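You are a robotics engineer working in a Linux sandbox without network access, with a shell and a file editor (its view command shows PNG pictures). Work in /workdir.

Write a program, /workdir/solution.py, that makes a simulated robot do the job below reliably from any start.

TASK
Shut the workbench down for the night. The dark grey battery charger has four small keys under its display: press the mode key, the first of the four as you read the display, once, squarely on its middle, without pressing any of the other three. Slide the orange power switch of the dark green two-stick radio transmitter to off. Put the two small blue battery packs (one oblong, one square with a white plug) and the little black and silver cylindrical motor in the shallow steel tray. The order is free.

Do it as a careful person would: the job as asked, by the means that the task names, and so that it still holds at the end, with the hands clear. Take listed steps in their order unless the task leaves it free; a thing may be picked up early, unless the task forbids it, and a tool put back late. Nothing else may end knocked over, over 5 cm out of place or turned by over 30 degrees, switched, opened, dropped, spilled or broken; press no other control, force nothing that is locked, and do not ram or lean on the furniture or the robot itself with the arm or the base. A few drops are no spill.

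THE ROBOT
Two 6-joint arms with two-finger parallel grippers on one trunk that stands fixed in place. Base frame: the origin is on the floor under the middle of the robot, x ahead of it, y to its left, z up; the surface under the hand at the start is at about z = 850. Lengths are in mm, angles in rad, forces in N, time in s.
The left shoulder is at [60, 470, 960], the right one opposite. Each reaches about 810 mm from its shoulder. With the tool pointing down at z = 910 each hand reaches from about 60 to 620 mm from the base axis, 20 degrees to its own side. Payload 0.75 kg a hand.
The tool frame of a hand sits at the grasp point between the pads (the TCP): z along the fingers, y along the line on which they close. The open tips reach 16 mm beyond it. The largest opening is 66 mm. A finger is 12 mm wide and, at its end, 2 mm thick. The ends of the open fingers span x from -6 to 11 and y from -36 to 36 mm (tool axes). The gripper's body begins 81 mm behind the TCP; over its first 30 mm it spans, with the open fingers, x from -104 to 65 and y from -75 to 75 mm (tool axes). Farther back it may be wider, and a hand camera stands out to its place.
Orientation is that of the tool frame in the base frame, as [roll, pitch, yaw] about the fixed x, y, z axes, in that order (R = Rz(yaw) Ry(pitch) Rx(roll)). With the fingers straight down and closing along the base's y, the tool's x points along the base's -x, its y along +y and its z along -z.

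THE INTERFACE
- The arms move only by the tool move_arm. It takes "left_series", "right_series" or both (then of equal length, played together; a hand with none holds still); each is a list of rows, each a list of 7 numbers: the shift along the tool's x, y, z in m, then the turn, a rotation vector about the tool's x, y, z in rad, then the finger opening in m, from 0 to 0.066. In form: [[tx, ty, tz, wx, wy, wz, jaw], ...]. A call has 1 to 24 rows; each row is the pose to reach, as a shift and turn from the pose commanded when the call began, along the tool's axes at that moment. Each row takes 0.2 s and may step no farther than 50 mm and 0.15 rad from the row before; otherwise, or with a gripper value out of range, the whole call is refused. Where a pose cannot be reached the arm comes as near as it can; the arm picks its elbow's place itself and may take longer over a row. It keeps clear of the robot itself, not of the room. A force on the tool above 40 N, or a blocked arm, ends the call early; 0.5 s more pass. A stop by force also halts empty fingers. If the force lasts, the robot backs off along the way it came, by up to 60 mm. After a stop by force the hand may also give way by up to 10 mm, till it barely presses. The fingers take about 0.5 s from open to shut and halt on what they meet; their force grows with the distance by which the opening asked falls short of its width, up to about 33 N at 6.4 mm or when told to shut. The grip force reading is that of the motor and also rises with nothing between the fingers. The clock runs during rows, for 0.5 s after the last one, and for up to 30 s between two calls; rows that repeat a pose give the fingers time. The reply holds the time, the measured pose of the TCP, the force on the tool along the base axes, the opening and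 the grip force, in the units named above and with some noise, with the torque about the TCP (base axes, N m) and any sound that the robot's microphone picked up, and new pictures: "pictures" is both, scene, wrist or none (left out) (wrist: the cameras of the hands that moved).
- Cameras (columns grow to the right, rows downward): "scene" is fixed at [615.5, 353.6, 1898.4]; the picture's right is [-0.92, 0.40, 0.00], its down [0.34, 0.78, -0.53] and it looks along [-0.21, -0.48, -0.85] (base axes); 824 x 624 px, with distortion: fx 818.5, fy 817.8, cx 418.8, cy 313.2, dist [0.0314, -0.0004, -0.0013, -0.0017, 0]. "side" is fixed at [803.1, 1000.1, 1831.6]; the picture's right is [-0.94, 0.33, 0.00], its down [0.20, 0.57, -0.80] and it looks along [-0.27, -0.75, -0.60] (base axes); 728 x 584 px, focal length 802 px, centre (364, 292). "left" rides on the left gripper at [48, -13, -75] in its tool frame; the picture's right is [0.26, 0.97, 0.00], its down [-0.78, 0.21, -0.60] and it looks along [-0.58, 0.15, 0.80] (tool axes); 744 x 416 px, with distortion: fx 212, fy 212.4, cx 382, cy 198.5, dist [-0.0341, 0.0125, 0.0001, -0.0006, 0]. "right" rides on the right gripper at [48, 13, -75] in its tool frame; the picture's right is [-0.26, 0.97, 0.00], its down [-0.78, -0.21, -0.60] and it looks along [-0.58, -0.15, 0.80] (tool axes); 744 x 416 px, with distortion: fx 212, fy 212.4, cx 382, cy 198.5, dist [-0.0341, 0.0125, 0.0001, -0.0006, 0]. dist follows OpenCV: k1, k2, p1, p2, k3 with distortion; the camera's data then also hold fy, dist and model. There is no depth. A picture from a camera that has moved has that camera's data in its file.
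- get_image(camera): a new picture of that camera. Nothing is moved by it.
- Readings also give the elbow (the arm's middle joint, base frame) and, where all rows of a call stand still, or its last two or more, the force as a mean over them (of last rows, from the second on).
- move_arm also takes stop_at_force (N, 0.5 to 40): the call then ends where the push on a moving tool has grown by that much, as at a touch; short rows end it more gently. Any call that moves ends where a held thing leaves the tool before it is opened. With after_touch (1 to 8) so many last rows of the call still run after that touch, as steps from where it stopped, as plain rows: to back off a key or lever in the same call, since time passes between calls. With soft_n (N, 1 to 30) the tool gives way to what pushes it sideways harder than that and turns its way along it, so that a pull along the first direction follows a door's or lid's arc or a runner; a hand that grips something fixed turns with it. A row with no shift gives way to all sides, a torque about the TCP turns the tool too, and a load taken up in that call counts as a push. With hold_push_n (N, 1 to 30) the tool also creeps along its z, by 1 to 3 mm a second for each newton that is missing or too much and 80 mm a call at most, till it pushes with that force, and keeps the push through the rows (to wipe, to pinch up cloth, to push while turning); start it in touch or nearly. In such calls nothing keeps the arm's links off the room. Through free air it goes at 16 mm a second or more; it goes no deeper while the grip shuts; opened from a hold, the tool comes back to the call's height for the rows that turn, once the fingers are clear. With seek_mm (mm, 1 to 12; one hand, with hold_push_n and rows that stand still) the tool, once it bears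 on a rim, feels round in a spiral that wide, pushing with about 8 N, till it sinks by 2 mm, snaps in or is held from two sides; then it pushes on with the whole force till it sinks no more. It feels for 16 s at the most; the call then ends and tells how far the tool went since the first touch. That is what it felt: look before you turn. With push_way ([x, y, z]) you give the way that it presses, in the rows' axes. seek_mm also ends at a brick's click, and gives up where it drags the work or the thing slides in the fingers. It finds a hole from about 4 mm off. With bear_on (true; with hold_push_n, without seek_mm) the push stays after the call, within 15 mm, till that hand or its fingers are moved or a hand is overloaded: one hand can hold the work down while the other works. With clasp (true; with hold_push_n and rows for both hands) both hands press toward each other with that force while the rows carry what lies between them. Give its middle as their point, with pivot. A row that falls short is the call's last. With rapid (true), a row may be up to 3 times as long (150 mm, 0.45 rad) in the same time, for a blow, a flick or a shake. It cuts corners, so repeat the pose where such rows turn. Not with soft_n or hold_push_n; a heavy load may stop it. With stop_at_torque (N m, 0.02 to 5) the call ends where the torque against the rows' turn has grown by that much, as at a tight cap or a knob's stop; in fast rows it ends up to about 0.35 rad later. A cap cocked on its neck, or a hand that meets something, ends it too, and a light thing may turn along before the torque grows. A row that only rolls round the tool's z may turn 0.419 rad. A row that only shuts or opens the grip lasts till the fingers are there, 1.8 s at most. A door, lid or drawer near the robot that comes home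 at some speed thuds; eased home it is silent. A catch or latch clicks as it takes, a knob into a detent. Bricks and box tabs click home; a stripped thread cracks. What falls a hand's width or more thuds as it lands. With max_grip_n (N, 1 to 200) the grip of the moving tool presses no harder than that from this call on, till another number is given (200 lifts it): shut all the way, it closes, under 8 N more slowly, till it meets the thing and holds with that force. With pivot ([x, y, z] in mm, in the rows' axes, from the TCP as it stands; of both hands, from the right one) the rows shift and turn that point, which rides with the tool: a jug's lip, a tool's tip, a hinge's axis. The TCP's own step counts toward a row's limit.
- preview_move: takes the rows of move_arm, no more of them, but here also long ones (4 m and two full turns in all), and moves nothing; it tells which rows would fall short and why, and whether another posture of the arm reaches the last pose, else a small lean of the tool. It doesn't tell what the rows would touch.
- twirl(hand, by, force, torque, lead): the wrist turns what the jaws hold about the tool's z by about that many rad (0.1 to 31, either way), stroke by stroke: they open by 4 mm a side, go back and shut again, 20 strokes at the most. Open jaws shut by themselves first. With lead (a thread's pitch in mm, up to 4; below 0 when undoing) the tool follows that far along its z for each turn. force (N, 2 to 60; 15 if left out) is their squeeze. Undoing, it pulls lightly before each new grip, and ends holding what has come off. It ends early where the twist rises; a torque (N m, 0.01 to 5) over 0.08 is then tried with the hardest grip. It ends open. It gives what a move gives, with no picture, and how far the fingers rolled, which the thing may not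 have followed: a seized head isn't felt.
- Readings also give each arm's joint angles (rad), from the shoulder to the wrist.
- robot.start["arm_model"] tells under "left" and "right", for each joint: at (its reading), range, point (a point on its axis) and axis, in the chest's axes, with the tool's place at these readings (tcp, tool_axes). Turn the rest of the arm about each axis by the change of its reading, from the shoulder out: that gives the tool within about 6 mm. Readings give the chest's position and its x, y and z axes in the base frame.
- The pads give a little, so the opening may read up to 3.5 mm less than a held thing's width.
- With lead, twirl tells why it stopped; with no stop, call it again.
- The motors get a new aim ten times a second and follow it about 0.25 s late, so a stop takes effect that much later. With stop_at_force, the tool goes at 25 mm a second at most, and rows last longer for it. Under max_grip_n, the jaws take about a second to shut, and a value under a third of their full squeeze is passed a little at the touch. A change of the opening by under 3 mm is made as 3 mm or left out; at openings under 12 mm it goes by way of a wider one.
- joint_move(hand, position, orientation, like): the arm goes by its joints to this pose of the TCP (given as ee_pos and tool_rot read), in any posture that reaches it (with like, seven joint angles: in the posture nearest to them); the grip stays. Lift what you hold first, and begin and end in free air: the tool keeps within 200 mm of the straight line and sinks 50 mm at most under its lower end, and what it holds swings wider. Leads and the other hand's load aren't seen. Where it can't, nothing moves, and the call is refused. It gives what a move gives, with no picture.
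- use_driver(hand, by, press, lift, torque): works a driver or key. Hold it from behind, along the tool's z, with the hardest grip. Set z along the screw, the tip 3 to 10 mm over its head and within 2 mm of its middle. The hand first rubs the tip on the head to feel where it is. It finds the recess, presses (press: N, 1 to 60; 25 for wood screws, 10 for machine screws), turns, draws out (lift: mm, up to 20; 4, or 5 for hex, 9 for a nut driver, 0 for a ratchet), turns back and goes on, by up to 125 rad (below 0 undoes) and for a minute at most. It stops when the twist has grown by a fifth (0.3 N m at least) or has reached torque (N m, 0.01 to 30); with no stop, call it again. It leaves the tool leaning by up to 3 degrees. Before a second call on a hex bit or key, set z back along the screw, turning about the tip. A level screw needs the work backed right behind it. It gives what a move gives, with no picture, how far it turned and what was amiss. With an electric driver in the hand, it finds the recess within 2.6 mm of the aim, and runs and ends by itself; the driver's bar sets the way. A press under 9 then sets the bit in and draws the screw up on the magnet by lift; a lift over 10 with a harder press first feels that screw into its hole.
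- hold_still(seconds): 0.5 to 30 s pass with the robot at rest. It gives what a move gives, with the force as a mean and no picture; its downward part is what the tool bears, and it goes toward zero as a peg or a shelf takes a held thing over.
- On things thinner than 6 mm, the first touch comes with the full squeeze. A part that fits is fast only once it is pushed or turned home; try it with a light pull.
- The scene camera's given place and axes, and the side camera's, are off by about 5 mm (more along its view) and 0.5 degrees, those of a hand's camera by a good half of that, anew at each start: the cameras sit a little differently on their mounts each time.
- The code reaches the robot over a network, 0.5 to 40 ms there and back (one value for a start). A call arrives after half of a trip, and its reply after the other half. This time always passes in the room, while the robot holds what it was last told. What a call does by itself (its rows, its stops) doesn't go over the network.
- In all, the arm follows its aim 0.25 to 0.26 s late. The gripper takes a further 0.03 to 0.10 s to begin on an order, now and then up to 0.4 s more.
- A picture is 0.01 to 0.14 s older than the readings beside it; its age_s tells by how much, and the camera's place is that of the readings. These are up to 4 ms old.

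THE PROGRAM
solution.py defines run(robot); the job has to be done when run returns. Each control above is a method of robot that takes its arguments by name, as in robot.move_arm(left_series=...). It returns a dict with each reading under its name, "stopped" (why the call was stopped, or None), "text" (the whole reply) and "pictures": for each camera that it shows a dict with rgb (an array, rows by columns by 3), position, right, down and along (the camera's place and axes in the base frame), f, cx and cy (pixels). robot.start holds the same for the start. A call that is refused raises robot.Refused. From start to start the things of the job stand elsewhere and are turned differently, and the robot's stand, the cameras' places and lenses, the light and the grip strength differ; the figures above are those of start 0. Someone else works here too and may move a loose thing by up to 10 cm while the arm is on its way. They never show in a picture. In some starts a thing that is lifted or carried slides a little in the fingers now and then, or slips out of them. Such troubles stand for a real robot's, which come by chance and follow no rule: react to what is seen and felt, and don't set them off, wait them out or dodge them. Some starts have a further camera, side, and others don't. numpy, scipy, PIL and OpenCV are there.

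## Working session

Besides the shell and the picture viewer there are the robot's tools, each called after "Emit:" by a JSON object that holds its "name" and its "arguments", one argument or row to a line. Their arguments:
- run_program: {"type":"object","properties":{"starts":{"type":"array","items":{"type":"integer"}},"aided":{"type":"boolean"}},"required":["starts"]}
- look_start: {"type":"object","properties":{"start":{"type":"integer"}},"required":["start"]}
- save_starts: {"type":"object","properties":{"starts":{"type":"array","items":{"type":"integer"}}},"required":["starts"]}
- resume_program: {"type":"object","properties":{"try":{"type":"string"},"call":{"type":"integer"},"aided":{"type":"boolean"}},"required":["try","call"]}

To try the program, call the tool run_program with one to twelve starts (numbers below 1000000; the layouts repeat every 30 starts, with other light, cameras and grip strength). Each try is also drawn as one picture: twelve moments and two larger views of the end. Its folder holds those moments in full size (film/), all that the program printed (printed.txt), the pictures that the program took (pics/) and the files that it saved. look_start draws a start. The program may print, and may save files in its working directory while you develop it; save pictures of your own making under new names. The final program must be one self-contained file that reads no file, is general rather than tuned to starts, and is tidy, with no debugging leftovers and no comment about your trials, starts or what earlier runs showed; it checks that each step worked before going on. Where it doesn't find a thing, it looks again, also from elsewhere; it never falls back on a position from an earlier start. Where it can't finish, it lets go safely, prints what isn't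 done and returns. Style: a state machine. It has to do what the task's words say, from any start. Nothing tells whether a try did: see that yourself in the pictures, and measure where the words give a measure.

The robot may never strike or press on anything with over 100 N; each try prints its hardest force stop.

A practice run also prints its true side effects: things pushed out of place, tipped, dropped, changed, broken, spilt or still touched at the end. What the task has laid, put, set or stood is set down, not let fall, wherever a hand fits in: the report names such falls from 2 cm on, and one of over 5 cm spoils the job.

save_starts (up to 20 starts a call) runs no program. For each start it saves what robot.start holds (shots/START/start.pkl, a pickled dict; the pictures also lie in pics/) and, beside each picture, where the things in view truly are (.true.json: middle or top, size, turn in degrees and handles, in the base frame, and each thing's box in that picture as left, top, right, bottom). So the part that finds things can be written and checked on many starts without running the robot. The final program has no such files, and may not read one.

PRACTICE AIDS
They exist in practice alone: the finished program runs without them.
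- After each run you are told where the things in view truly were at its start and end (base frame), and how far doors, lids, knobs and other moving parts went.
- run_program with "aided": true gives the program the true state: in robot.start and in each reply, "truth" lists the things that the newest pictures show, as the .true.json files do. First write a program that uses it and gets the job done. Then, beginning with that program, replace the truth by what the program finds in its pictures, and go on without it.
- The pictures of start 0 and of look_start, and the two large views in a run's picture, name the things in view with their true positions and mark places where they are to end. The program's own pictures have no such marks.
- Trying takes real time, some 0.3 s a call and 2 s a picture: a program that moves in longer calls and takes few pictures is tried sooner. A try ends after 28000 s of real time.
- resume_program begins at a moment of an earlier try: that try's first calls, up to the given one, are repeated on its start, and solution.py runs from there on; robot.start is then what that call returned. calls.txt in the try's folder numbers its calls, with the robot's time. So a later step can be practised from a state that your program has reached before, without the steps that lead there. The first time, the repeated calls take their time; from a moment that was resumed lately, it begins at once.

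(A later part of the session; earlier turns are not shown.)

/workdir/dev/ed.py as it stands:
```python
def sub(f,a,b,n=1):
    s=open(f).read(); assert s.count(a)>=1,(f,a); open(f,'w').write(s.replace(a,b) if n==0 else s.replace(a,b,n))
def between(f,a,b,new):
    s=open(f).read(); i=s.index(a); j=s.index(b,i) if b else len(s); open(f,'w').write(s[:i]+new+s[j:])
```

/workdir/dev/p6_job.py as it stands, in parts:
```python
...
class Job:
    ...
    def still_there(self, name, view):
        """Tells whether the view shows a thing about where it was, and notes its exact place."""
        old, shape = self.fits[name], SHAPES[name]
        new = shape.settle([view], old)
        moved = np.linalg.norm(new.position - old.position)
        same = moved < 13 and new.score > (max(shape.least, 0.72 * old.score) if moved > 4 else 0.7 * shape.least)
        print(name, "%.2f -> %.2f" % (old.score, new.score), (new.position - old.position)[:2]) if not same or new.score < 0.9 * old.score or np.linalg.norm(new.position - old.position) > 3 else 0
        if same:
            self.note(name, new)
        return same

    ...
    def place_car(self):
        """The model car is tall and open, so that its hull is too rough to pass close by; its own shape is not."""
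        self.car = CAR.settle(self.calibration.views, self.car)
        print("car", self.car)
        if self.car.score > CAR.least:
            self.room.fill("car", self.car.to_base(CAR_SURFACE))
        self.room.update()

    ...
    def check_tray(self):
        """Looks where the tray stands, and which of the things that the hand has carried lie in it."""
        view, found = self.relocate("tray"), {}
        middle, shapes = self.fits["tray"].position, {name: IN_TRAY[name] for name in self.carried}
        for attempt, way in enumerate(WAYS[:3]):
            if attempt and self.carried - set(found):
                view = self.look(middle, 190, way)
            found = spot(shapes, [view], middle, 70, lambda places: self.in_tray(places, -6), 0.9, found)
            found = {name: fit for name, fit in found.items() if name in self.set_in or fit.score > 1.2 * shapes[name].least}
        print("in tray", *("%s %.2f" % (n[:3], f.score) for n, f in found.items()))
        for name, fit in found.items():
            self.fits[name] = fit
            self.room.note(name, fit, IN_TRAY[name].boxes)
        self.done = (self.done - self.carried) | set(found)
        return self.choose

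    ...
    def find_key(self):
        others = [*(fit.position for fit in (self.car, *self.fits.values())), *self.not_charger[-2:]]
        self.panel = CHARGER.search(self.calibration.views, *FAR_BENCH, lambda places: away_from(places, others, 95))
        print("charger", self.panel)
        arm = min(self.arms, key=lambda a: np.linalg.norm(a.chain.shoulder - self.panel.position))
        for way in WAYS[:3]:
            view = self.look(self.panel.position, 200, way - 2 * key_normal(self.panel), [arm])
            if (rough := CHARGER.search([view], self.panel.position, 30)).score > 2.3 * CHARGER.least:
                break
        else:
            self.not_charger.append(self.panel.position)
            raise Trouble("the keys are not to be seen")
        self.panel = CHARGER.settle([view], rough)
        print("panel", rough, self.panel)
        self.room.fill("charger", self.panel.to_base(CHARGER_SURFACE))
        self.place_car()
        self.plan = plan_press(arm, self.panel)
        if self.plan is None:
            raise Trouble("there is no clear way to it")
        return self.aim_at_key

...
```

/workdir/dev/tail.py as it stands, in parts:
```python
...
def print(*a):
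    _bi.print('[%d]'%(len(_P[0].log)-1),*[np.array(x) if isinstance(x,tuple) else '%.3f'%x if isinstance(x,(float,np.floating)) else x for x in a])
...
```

View /workdir/dev/out/z.png

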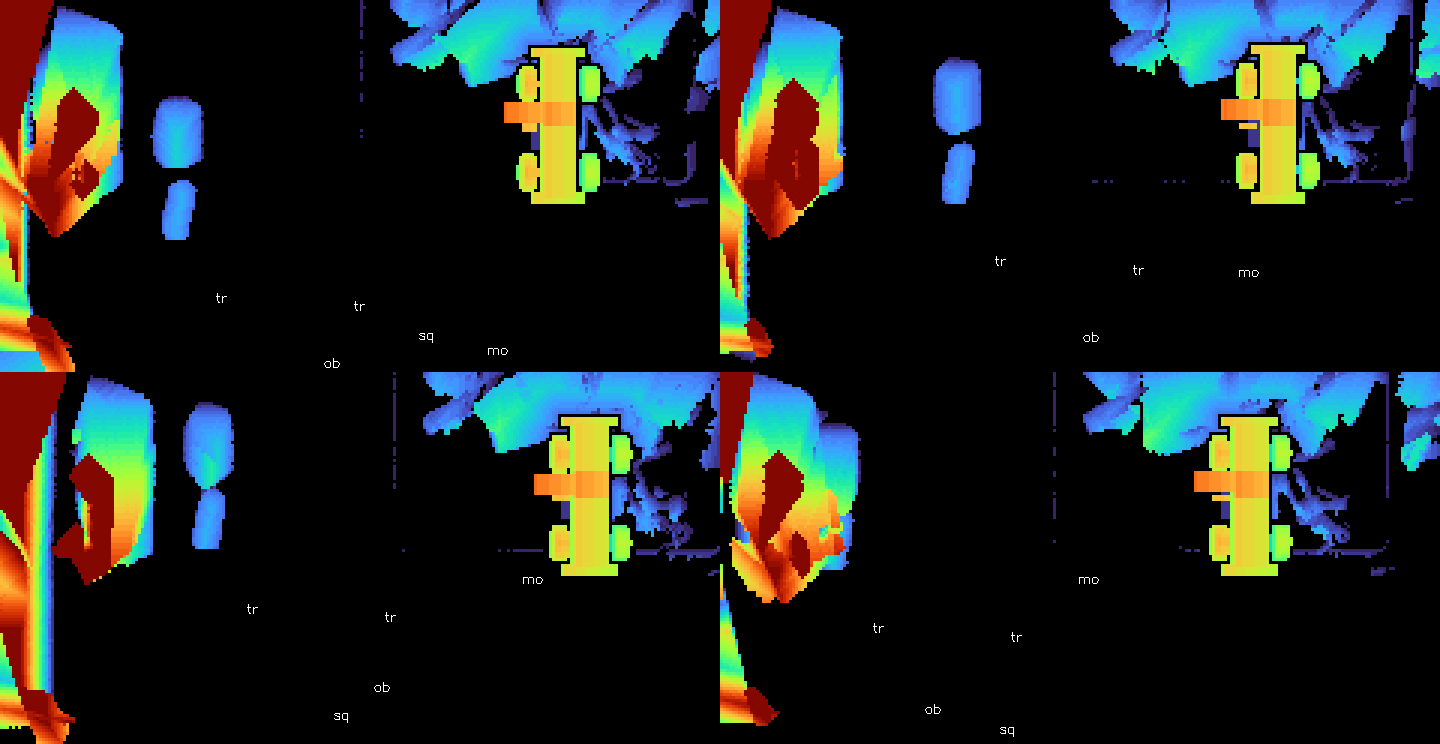

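```bash
cd /workdir/dev; python - <<'E'
from ed import *
f='p6_job.py'
sub(f,'        print("car", self.car)\n','        print("car", self.car) if self.car.score < 0.31 else 0\n')
sub(f,'        print("charger", self.panel)\n','')
sub(f,'print("panel", rough, self.panel)','print("panel %.2f" % rough.score, self.panel)')
sub(f,''' if not same or new.score < 0.9 * old.score or np.linalg.norm(new.position - old.position) > 3 else 0''',''' if not same or moved > 3 else 0''')
sub(f,'''for n, f in found.items()))''','''for n, f in found.items())) if len(found) != len(self.carried) or len(found) == 3 else 0''')
E
./mk; rm -f ../runs/01[0-2]_*/log.pkl; df -h /workdir | tail -1
```

```text
/dev/vda        252G  4.5G   77G   6% /
```

Emit:
{"name": "run_program", "arguments": {
  "starts": [5,12,14,15,16,17],
  "aided": true
}}

```text
start 5: the program ran to its end; ended at 338 s after 106 calls; force stops 0; side effects: none; picture: runs/020_start5/film.png
truly, at the start (base frame, mm): charger mode key middle [758.0, -312.0, 883.0], slid to -0.0 (shut 0.0, open 1.0); radio power switch middle [500.0, 130.0, 892.0], slid to 10.0 (shut 0.0, open 10.0); flat battery pack middle [367.0, -134.0, 856.0], turned -29.0 degrees; steel parts tray top [514.0, -100.0, 852.0], turned -90.0 degrees; small battery pack middle [319.0, 63.0, 855.0], turned -155.0 degrees; brushless motor middle [414.0, -336.0, 858.0], turned -31.0 degrees; charger minus key middle [761.0, -330.0, 883.0], slid to -0.0 (shut 0.0, open 1.0); charger plus key middle [764.0, -348.0, 883.0], slid to -0.0 (shut 0.0, open 1.0); charger start key middle [766.0, -366.0, 883.0], slid to -0.0 (shut 0.0, open 1.0); steering stick middle [528.0, 84.0, 913.0], turned to 0.0 degrees (shut 0.0, open 25.0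); throttle stick middle [528.0, 176.0, 913.0], turned to -0.0 degrees (shut 0.0, open 25.0); radio transmitter middle [528.0, 130.0, 869.0], turned -90.0 degrees; steel parts tray middle [514.0, -100.0, 860.0], turned -90.0 degrees; front right wheel middle [581.0, -380.0, 966.0], turned to -0.0 degrees (shut 0.0, open 360.0); right steering knuckle middle [581.0, -391.0, 963.0], turned to 0.0 degrees (shut 0.0, open 28.0); steering tie rod middle [566.0, -433.0, 957.0], turned to -0.0 degrees (shut 0.0, open 30.0)
truly, at the end (base frame, mm): charger mode key middle [758.0, -312.0, 883.0], slid to -0.0 (shut 0.0, open 1.0); radio power switch middle [477.0, 131.0, 892.0], slid to -0.0 (shut 0.0, open 10.0); flat battery pack middle [514.0, -129.0, 858.0], turned -90.0 degrees; steel parts tray top [514.0, -100.0, 852.0], turned -90.0 degrees; small battery pack middle [511.0, -66.0, 857.0], turned -155.0 degrees; brushless motor middle [526.0, -96.0, 860.0], turned -31.0 degrees; charger minus key middle [761.0, -330.0, 883.0], slid to -0.0 (shut 0.0, open 1.0); charger plus key middle [764.0, -348.0, 883.0], slid to -0.0 (shut 0.0, open 1.0); charger start key middle [766.0, -366.0, 883.0], slid to -0.0 (shut 0.0, open 1.0); steering tie rod middle [566.0, -433.0, 957.0], turned to -0.0 degrees (shut 0.0, open 30.0); front left wheel middle [581.0, -482.0, 938.0], turned to -0.0 degrees (shut 0.0, open 360.0); right steering knuckle middle [581.0, -391.0, 963.0], turned to 0.0 degrees (shut 0.0, open 28.0); front right wheel middle [581.0, -380.0, 966.0], turned to -0.0 degrees (shut 0.0, open 360.0); charge lead socket middle [594.0, -584.0, 857.0], turned 49.0 degrees; motor lead middle [592.0, -537.0, 856.0], turned -90.0 degrees
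truly, parts that move: charger mode key slides from 0 (shut) to 1 (open) mm: -0 at the start, -0 to 1.2 on the way, -0 at the end; radio power switch slides from 0 (shut) to 10 (open) mm: 10 at the start, -0 to 10 on the way, -0 at the end; charger minus key slides from 0 (shut) to 1 (open) mm: -0 at the start, -0 to -0 on the way, -0 at the end; charger plus key slides from 0 (shut) to 1 (open) mm: -0 at the start, -0 to -0 on the way, -0 at the end; charger start key slides from 0 (shut) to 1 (open) mm: -0 at the start, -0 to -0 on the way, -0 at the end; steering stick turns from 0 (shut) to 25 (open) degrees: 0 at the start, 0 to 0 on the way, 0 at the end; throttle stick turns from 0 (shut) to 25 (open) degrees: -0 at the start, -0 to -0 on the way, 0 at the end; front right wheel turns from 0 (shut) to 360 (open) degrees: -0 at the start, -0 to -0 on the way, -0 at the end
[62] in tray obl 0.88 squ 0.77 mot 0.56
[64] knob [-28.5   0.2   3.5] 0.875
[70] slide [-2.6  1.2 -4.6]
[73] knob [-34.5   0.    3.5] 0.895
[82] slide [-3.   1.2 -4.2]
[85] knob [-38.5   0.    3.5] 0.876
[88] panel 0.24 [ 758.2 -313.8  882.5] 9 0.14
[90] panel [ 759.9 -313.1  883.3] 6 0.12 160
[91] panel [ 761.7 -313.3  881.6] 6 0.14 138
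[95] aim [5.  0.2]
[96] press [-0.4  0.8] [-0.7 -0.5 -0. ]
[97] heard: click
[97] press [-1.7  0.5] [-0.8 -0.6 -1.4]
[104] in tray obl 0.89 squ 0.79 mot 0.56
[106] The workbench is shut down.
[106] cpu 110

start 12: the program ran to its end; ended at 329 s after 95 calls; force stops 0; side effects: none; picture: runs/020_start12/film.png
truly, at the start (base frame, mm): charger mode key middle [758.0, -262.0, 883.0], slid to -0.0 (shut 0.0, open 1.0); radio power switch middle [457.0, 180.0, 892.0], slid to 10.0 (shut 0.0, open 10.0); flat battery pack middle [349.0, -56.0, 856.0], turned 25.0 degrees; steel parts tray top [471.0, -50.0, 852.0], turned -90.0 degrees; small battery pack middle [331.0, 134.0, 855.0], turned -63.0 degrees; brushless motor middle [380.0, -272.0, 858.0], turned -21.0 degrees; charger minus key middle [761.0, -280.0, 883.0], slid to -0.0 (shut 0.0, open 1.0); charger plus key middle [764.0, -298.0, 883.0], slid to -0.0 (shut 0.0, open 1.0); charger start key middle [766.0, -316.0, 883.0], slid to -0.0 (shut 0.0, open 1.0); steering stick middle [485.0, 134.0, 913.0], turned to 0.0 degrees (shut 0.0, open 25.0); throttle stick middle [485.0, 226.0, 913.0], turned to -0.0 degrees (shut 0.0, open 25.0); radio transmitter middle [485.0, 180.0, 869.0], turned -90.0 degrees; steel parts tray middle [471.0, -50.0, 860.0], turned -90.0 degrees; front left wheel middle [581.0, -432.0, 938.0], turned to -0.0 degrees (shut 0.0, open 360.0); charge lead socket middle [594.0, -534.0, 857.0], turned 49.0 degrees
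truly, at the end (base frame, mm): charger mode key middle [758.0, -262.0, 883.0], slid to -0.0 (shut 0.0, open 1.0); radio power switch middle [443.0, 180.0, 892.0], slid to -0.0 (shut 0.0, open 10.0); flat battery pack middle [462.0, -79.0, 858.0], turned 84.0 degrees; steel parts tray top [471.0, -50.0, 852.0], turned -90.0 degrees; small battery pack middle [483.0, -20.0, 857.0], turned -62.0 degrees; brushless motor middle [459.0, -44.0, 860.0], turned 99.0 degrees; charger minus key middle [761.0, -280.0, 883.0], slid to -0.0 (shut 0.0, open 1.0); charger plus key middle [764.0, -298.0, 883.0], slid to -0.0 (shut 0.0, open 1.0); charger start key middle [766.0, -316.0, 883.0], slid to -0.0 (shut 0.0, open 1.0); front left wheel middle [581.0, -432.0, 938.0], turned to -0.0 degrees (shut 0.0, open 360.0); charge lead socket middle [594.0, -534.0, 857.0], turned 49.0 degrees
truly, parts that move: charger mode key slides from 0 (shut) to 1 (open) mm: -0 at the start, -0 to 1.2 on the way, -0 at the end; radio power switch slides from 0 (shut) to 10 (open) mm: 10 at the start, -0 to 10 on the way, -0 at the end; charger minus key slides from 0 (shut) to 1 (open) mm: -0 at the start, -0 to -0 on the way, -0 at the end; charger plus key slides from 0 (shut) to 1 (open) mm: -0 at the start, -0 to -0 on the way, -0 at the end; charger start key slides from 0 (shut) to 1 (open) mm: -0 at the start, -0 to -0 on the way, -0 at the end; steering stick turns from 0 (shut) to 25 (open) degrees: 0 at the start, 0 to 0 on the way, 0 at the end; throttle stick turns from 0 (shut) to 25 (open) degrees: -0 at the start, -0 to -0 on the way, -0 at the end; front left wheel turns from 0 (shut) to 360 (open) degrees: -0 at the start, -0 to -0 on the way, -0 at the end
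[64] in tray obl 0.89 squ 0.81 mot 0.66
[67] knob [-28.5  -0.1   3.5] 0.883
[73] slide [-2.9  1.3 -2. ]
[76] knob [-38.5   0.1   3.5] 0.873
[78] panel 0.16 [ 761.  -255.8  882.5] 2 0.06
[81] panel [ 761.3 -256.3  881.7] 9 0.27 157
[82] panel [ 759.8 -256.3  882.5] 9 0.28 131
[85] aim [9.5 0.2]
[86] heard: click
[86] press [-1.6  0.9] [-0.2 -0.6 -1.7]
[93] in tray obl 0.88 squ 0.81 mot 0.66
[95] The workbench is shut down.
[95] cpu 109

start 14: the program ran to its end; ended at 296 s after 90 calls; force stops 0; side effects: none; picture: runs/020_start14/film.png
truly, at the start (base frame, mm): charger mode key middle [758.0, -312.0, 883.0], slid to -0.0 (shut 0.0, open 1.0); radio power switch middle [458.0, 130.0, 892.0], slid to 10.0 (shut 0.0, open 10.0); flat battery pack middle [385.0, -128.0, 856.0], turned -121.0 degrees; steel parts tray top [472.0, -100.0, 852.0], turned -90.0 degrees; small battery pack middle [296.0, -30.0, 855.0], turned 14.0 degrees; brushless motor middle [336.0, -220.0, 858.0], turned 84.0 degrees; charger minus key middle [761.0, -330.0, 883.0], slid to -0.0 (shut 0.0, open 1.0); charger plus key middle [764.0, -348.0, 883.0], slid to -0.0 (shut 0.0, open 1.0); charger start key middle [766.0, -366.0, 883.0], slid to -0.0 (shut 0.0, open 1.0); steering stick middle [486.0, 84.0, 913.0], turned to 0.0 degrees (shut 0.0, open 25.0); throttle stick middle [486.0, 176.0, 913.0], turned to -0.0 degrees (shut 0.0, open 25.0); radio transmitter middle [486.0, 130.0, 869.0], turned -90.0 degrees; steel parts tray middle [472.0, -100.0, 860.0], turned -90.0 degrees; cleaning brush middle [632.0, 200.0, 867.0], turned -10.0 degrees; front left wheel middle [581.0, -482.0, 938.0], turned to -0.0 degrees (shut 0.0, open 360.0)
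truly, at the end (base frame, mm): charger mode key middle [758.0, -312.0, 883.0], slid to -0.0 (shut 0.0, open 1.0); radio power switch middle [446.0, 130.0, 892.0], slid to -0.0 (shut 0.0, open 10.0); flat battery pack middle [470.0, -129.0, 858.0], turned -92.0 degrees; steel parts tray top [472.0, -100.0, 852.0], turned -90.0 degrees; small battery pack middle [466.0, -70.0, 857.0], turned 14.0 degrees; brushless motor middle [488.0, -101.0, 860.0], turned 100.0 degrees; charger minus key middle [761.0, -330.0, 883.0], slid to -0.0 (shut 0.0, open 1.0); charger plus key middle [764.0, -348.0, 883.0], slid to -0.0 (shut 0.0, open 1.0); charger start key middle [766.0, -366.0, 883.0], slid to -0.0 (shut 0.0, open 1.0); steering tie rod middle [566.0, -433.0, 957.0], turned to -0.0 degrees (shut 0.0, open 30.0); front left wheel middle [581.0, -482.0, 938.0], turned to -0.0 degrees (shut 0.0, open 360.0); right steering knuckle middle [581.0, -391.0, 963.0], turned to 0.0 degrees (shut 0.0, open 28.0); front right wheel middle [581.0, -380.0, 966.0], turned to -0.0 degrees (shut 0.0, open 360.0); motor lead middle [592.0, -537.0, 856.0], turned -90.0 degrees
truly, parts that move: charger mode key slides from 0 (shut) to 1 (open) mm: -0 at the start, -0 to 1.2 on the way, -0 at the end; radio power switch slides from 0 (shut) to 10 (open) mm: 10 at the start, -0 to 10 on the way, -0 at the end; charger minus key slides from 0 (shut) to 1 (open) mm: -0 at the start, -0 to -0 on the way, -0 at the end; charger plus key slides from 0 (shut) to 1 (open) mm: -0 at the start, -0 to -0 on the way, -0 at the end; charger start key slides from 0 (shut) to 1 (open) mm: -0 at the start, -0 to -0 on the way, -0 at the end; steering stick turns from 0 (shut) to 25 (open) degrees: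 0 at the start, 0 to 0 on the way, 0 at the end; throttle stick turns from 0 (shut) to 25 (open) degrees: -0 at the start, -0 to -0 on the way, -0 at the end; front left wheel turns from 0 (shut) to 360 (open) degrees: -0 at the start, -0 to -0 on the way, -0 at the end
[60] in tray obl 0.90 squ 0.82 mot 0.66
[63] knob [-28.2   0.    3.5] 0.873
[68] slide [-1.2  1.1 -5.6]
[71] knob [-37.8   0.    3.5] 0.851
[74] panel 0.26 [ 746.8 -307.2  882.5] 8 0.22
[76] panel [ 750.8 -308.7  877.7] 9 0.26 160
[77] panel [ 750.2 -307.7  879.4] 8 0.25 139
[80] aim [9.6 0.4]
[81] press [-3.4  0.3] [-1.5 -0.2 -3.1]
[82] heard: click
[82] press [-4.3  0.8] [-1.6 -0.3 -4.1]
[88] in tray obl 0.90 squ 0.80 mot 0.66
[90] The workbench is shut down.
[90] cpu 105

start 15: the program ran to its end; ended at 315 s after 85 calls; force stops 0; side effects: none; picture: runs/020_start15/film.png
truly, at the start (base frame, mm): charger mode key middle [758.0, -262.0, 883.0], slid to -0.0 (shut 0.0, open 1.0); radio power switch middle [406.0, 118.0, 892.0], slid to 10.0 (shut 0.0, open 10.0); flat battery pack middle [254.0, -261.0, 856.0], turned 39.0 degrees; steel parts tray top [420.0, -112.0, 852.0], turned -90.0 degrees; small battery pack middle [248.0, 26.0, 855.0], turned -92.0 degrees; brushless motor middle [338.0, -247.0, 858.0], turned -44.0 degrees; charger minus key middle [761.0, -280.0, 883.0], slid to -0.0 (shut 0.0, open 1.0); charger plus key middle [764.0, -298.0, 883.0], slid to -0.0 (shut 0.0, open 1.0); charger start key middle [766.0, -316.0, 883.0], slid to -0.0 (shut 0.0, open 1.0); steering stick middle [434.0, 72.0, 913.0], turned to 0.0 degrees (shut 0.0, open 25.0); throttle stick middle [434.0, 164.0, 913.0], turned to -0.0 degrees (shut 0.0, open 25.0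); radio transmitter middle [434.0, 118.0, 869.0], turned -90.0 degrees; steel parts tray middle [420.0, -112.0, 860.0], turned -90.0 degrees; front right wheel middle [581.0, -330.0, 966.0], turned to -0.0 degrees (shut 0.0, open 360.0); right steering knuckle middle [581.0, -341.0, 963.0], turned to 0.0 degrees (shut 0.0, open 28.0); steering tie rod middle [566.0, -383.0, 957.0], turned to -0.0 degrees (shut 0.0, open 30.0)
truly, at the end (base frame, mm): charger mode key middle [758.0, -262.0, 883.0], slid to -0.0 (shut 0.0, open 1.0); radio power switch middle [392.0, 118.0, 892.0], slid to -0.0 (shut 0.0, open 10.0); flat battery pack middle [411.0, -136.0, 858.0], turned 41.0 degrees; steel parts tray top [420.0, -112.0, 852.0], turned -90.0 degrees; small battery pack middle [413.0, -82.0, 857.0], turned -166.0 degrees; brushless motor middle [432.0, -112.0, 860.0], turned -44.0 degrees; charger minus key middle [761.0, -280.0, 883.0], slid to -0.0 (shut 0.0, open 1.0); charger plus key middle [764.0, -298.0, 883.0], slid to -0.0 (shut 0.0, open 1.0); charger start key middle [766.0, -316.0, 883.0], slid to -0.0 (shut 0.0, open 1.0); front left wheel middle [581.0, -432.0, 938.0], turned to -0.0 degrees (shut 0.0, open 360.0); steering tie rod middle [566.0, -383.0, 957.0], turned to -0.0 degrees (shut 0.0, open 30.0); charge lead socket middle [594.0, -534.0, 857.0], turned 49.0 degrees; right steering knuckle middle [581.0, -341.0, 963.0], turned to 0.0 degrees (shut 0.0, open 28.0); motor lead middle [592.0, -487.0, 856.0], turned -90.0 degrees; front right wheel middle [581.0, -330.0, 966.0], turned to -0.0 degrees (shut 0.0, open 360.0)
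truly, parts that move: charger mode key slides from 0 (shut) to 1 (open) mm: -0 at the start, -0 to 0.8 on the way, -0 at the end; radio power switch slides from 0 (shut) to 10 (open) mm: 10 at the start, -0 to 10 on the way, -0 at the end; charger minus key slides from 0 (shut) to 1 (open) mm: -0 at the start, -0 to -0 on the way, -0 at the end; charger plus key slides from 0 (shut) to 1 (open) mm: -0 at the start, -0 to -0 on the way, -0 at the end; charger start key slides from 0 (shut) to 1 (open) mm: -0 at the start, -0 to -0 on the way, -0 at the end; steering stick turns from 0 (shut) to 25 (open) degrees: 0 at the start, 0 to 0.1 on the way, 0.1 at the end; throttle stick turns from 0 (shut) to 25 (open) degrees: -0 at the start, -0.1 to -0 on the way, -0.1 at the end; front right wheel turns from 0 (shut) to 360 (open) degrees: -0 at the start, -0 to -0 on the way, -0 at the end
[57] in tray obl 0.88 squ 0.82 mot 0.61
[58] knob [-28.5   0.2   3.5] 0.867
[66] slide [-2.9  1.  -4.1]
[69] knob [-38.    0.2   3.5] 0.883
[71] panel 0.30 [ 755.2 -266.   882.5] 10 0.11
[74] panel [ 756.3 -267.1  881.7] 8 0.27 162
[75] panel [ 755.5 -266.5  882.5] 8 0.30 134
[78] aim [8.4 0.5]
[79] heard: click
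[79] press [-0.7  0.6] [-0.2 -0.6 -0.7]
[83] in tray obl 0.88 squ 0.81 mot 0.62
[85] The workbench is shut down.
[85] cpu 105

start 16: the program ran to its end; ended at 296 s after 93 calls; force stops 0; side effects: none; picture: runs/020_start16/film.png
truly, at the start (base frame, mm): charger mode key middle [759.0, -312.0, 883.0], slid to -0.0 (shut 0.0, open 1.0); radio power switch middle [492.0, 130.0, 892.0], slid to 10.0 (shut 0.0, open 10.0); flat battery pack middle [256.0, -107.0, 856.0], turned 130.0 degrees; steel parts tray top [506.0, -100.0, 852.0], turned -90.0 degrees; small battery pack middle [356.0, 2.0, 855.0], turned 172.0 degrees; brushless motor middle [338.0, -267.0, 858.0], turned -104.0 degrees; charger minus key middle [761.0, -330.0, 883.0], slid to -0.0 (shut 0.0, open 1.0); charger plus key middle [764.0, -348.0, 883.0], slid to -0.0 (shut 0.0, open 1.0); charger start key middle [766.0, -365.0, 883.0], slid to -0.0 (shut 0.0, open 1.0); steering stick middle [520.0, 84.0, 913.0], turned to 0.0 degrees (shut 0.0, open 25.0); throttle stick middle [520.0, 176.0, 913.0], turned to -0.0 degrees (shut 0.0, open 25.0); radio transmitter middle [520.0, 130.0, 869.0], turned -90.0 degrees; steel parts tray middle [506.0, -100.0, 860.0], turned -90.0 degrees; front left wheel middle [581.0, -482.0, 938.0], turned to -0.0 degrees (shut 0.0, open 360.0)
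truly, at the end (base frame, mm): charger mode key middle [759.0, -312.0, 883.0], slid to -0.0 (shut 0.0, open 1.0); radio power switch middle [480.0, 131.0, 892.0], slid to -0.0 (shut 0.0, open 10.0); flat battery pack middle [509.0, -125.0, 858.0], turned 99.0 degrees; steel parts tray top [506.0, -100.0, 852.0], turned -90.0 degrees; small battery pack middle [500.0, -70.0, 857.0], turned -157.0 degrees; brushless motor middle [482.0, -105.0, 860.0], turned -89.0 degrees; charger minus key middle [761.0, -330.0, 883.0], slid to -0.0 (shut 0.0, open 1.0); charger plus key middle [764.0, -348.0, 883.0], slid to -0.0 (shut 0.0, open 1.0); charger start key middle [767.0, -365.0, 883.0], slid to -0.0 (shut 0.0, open 1.0); front left wheel middle [581.0, -482.0, 938.0], turned to -0.0 degrees (shut 0.0, open 360.0); front right wheel middle [581.0, -380.0, 966.0], turned to -0.0 degrees (shut 0.0, open 360.0); charge lead socket middle [594.0, -584.0, 857.0], turned 49.0 degrees; motor lead middle [593.0, -537.0, 856.0], turned -90.0 degrees
truly, parts that move: charger mode key slides from 0 (shut) to 1 (open) mm: -0 at the start, -0 to 1.2 on the way, -0 at the end; radio power switch slides from 0 (shut) to 10 (open) mm: 10 at the start, -0 to 10 on the way, -0 at the end; charger minus key slides from 0 (shut) to 1 (open) mm: -0 at the start, -0 to -0 on the way, -0 at the end; charger plus key slides from 0 (shut) to 1 (open) mm: -0 at the start, -0 to -0 on the way, -0 at the end; charger start key slides from 0 (shut) to 1 (open) mm: -0 at the start, -0 to -0 on the way, -0 at the end; steering stick turns from 0 (shut) to 25 (open) degrees: 0 at the start, 0 to 0 on the way, 0 at the end; throttle stick turns from 0 (shut) to 25 (open) degrees: -0 at the start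, -0 to -0 on the way, -0 at the end; front left wheel turns from 0 (shut) to 360 (open) degrees: -0 at the start, -0 to -0 on the way, -0 at the end
[59] in tray obl 0.89 squ 0.80 mot 0.64
[62] knob [-28.2   0.2   3.5] 0.884
[71] slide [-1.6  1.5 -0.6]
[74] knob [-38.    0.5   3.5] 0.893
[77] panel 0.26 [ 756.  -311.   882.5] 9 0.19
[79] panel [ 754.  -308.5  885.7] 9 0.20 152
[80] panel [ 755.9 -309.6  884. ] 8 0.19 132
[83] aim [8.5 0.1]
[84] heard: click, click
[84] press [-1.4  0.2] [-0.7 -0.3 -1.2]
[91] in tray obl 0.89 squ 0.79 mot 0.64
[93] The workbench is shut down.
[93] cpu 105

start 17: the program ran to its end; ended at 330 s after 96 calls; force stops 0; side effects: none; picture: runs/020_start17/film.png
truly, at the start (base frame, mm): charger mode key middle [759.0, -262.0, 883.0], slid to -0.0 (shut 0.0, open 1.0); radio power switch middle [452.0, 180.0, 892.0], slid to 10.0 (shut 0.0, open 10.0); flat battery pack middle [370.0, -147.0, 856.0], turned 7.0 degrees; steel parts tray top [466.0, -50.0, 852.0], turned -90.0 degrees; small battery pack middle [330.0, 60.0, 855.0], turned 156.0 degrees; brushless motor middle [413.0, -220.0, 858.0], turned 92.0 degrees; charger minus key middle [761.0, -280.0, 883.0], slid to -0.0 (shut 0.0, open 1.0); charger plus key middle [764.0, -298.0, 883.0], slid to -0.0 (shut 0.0, open 1.0); charger start key middle [766.0, -315.0, 883.0], slid to -0.0 (shut 0.0, open 1.0); steering stick middle [480.0, 134.0, 913.0], turned to 0.0 degrees (shut 0.0, open 25.0); throttle stick middle [480.0, 226.0, 913.0], turned to -0.0 degrees (shut 0.0, open 25.0); radio transmitter middle [480.0, 180.0, 869.0], turned -90.0 degrees; steel parts tray middle [466.0, -50.0, 860.0], turned -90.0 degrees; front left wheel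 middle [581.0, -432.0, 938.0], turned to -0.0 degrees (shut 0.0, open 360.0)
truly, at the end (base frame, mm): charger mode key middle [759.0, -262.0, 883.0], slid to -0.0 (shut 0.0, open 1.0); radio power switch middle [440.0, 180.0, 892.0], slid to -0.0 (shut 0.0, open 10.0); flat battery pack middle [458.0, -78.0, 858.0], turned 51.0 degrees; steel parts tray top [466.0, -50.0, 852.0], turned -90.0 degrees; small battery pack middle [460.0, -22.0, 857.0], turned 171.0 degrees; brushless motor middle [484.0, -54.0, 860.0], turned 92.0 degrees; charger minus key middle [761.0, -280.0, 883.0], slid to -0.0 (shut 0.0, open 1.0); charger plus key middle [764.0, -298.0, 883.0], slid to -0.0 (shut 0.0, open 1.0); charger start key middle [766.0, -315.0, 883.0], slid to -0.0 (shut 0.0, open 1.0); front left wheel middle [581.0, -432.0, 938.0], turned to -0.0 degrees (shut 0.0, open 360.0); steering tie rod middle [566.0, -382.0, 957.0], turned to -0.0 degrees (shut 0.0, open 30.0); charge lead socket middle [594.0, -534.0, 857.0], turned 49.0 degrees; right steering knuckle middle [581.0, -340.0, 963.0], turned to 0.0 degrees (shut 0.0, open 28.0); motor lead middle [593.0, -487.0, 856.0], turned -90.0 degrees; front right wheel middle [581.0, -330.0, 966.0], turned to -0.0 degrees (shut 0.0, open 360.0); spacer ring middle [614.0, -545.0, 854.0], turned -90.0 degrees
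truly, parts that move: charger mode key slides from 0 (shut) to 1 (open) mm: -0 at the start, -0 to 1.2 on the way, -0 at the end; radio power switch slides from 0 (shut) to 10 (open) mm: 10 at the start, -0 to 10 on the way, -0 at the end; charger minus key slides from 0 (shut) to 1 (open) mm: -0 at the start, -0 to -0 on the way, -0 at the end; charger plus key slides from 0 (shut) to 1 (open) mm: -0 at the start, -0 to -0 on the way, -0 at the end; charger start key slides from 0 (shut) to 1 (open) mm: -0 at the start, -0 to -0 on the way, -0 at the end; steering stick turns from 0 (shut) to 25 (open) degrees: 0 at the start, 0 to 0 on the way, 0 at the end; throttle stick turns from 0 (shut) to 25 (open) degrees: -0 at the start, -0 to -0 on the way, 0 at the end; front left wheel turns from 0 (shut) to 360 (open) degrees: -0 at the start, -0 to -0 on the way, -0 at the end
[66] in tray obl 0.88 squ 0.81 mot 0.66
[69] knob [-28.7  -0.2   3.5] 0.838
[75] slide [-0.8  1.7 -3.5]
[78] knob [-38.2   0.5   3.5] 0.812
[80] panel 0.19 [ 757.8 -265.   882.5] -5 0.05
[83] panel [ 757.2 -265.7  883.3] 8 0.26 163
[84] panel [ 756.4 -265.9  884.2] 8 0.26 139
[87] aim [9.6 0.2]
[88] heard: click
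[88] press [-1.5  0.8] [-0.1  0.3 -1.6]
[94] in tray obl 0.88 squ 0.81 mot 0.66
[96] The workbench is shut down.
[96] cpu 107
```

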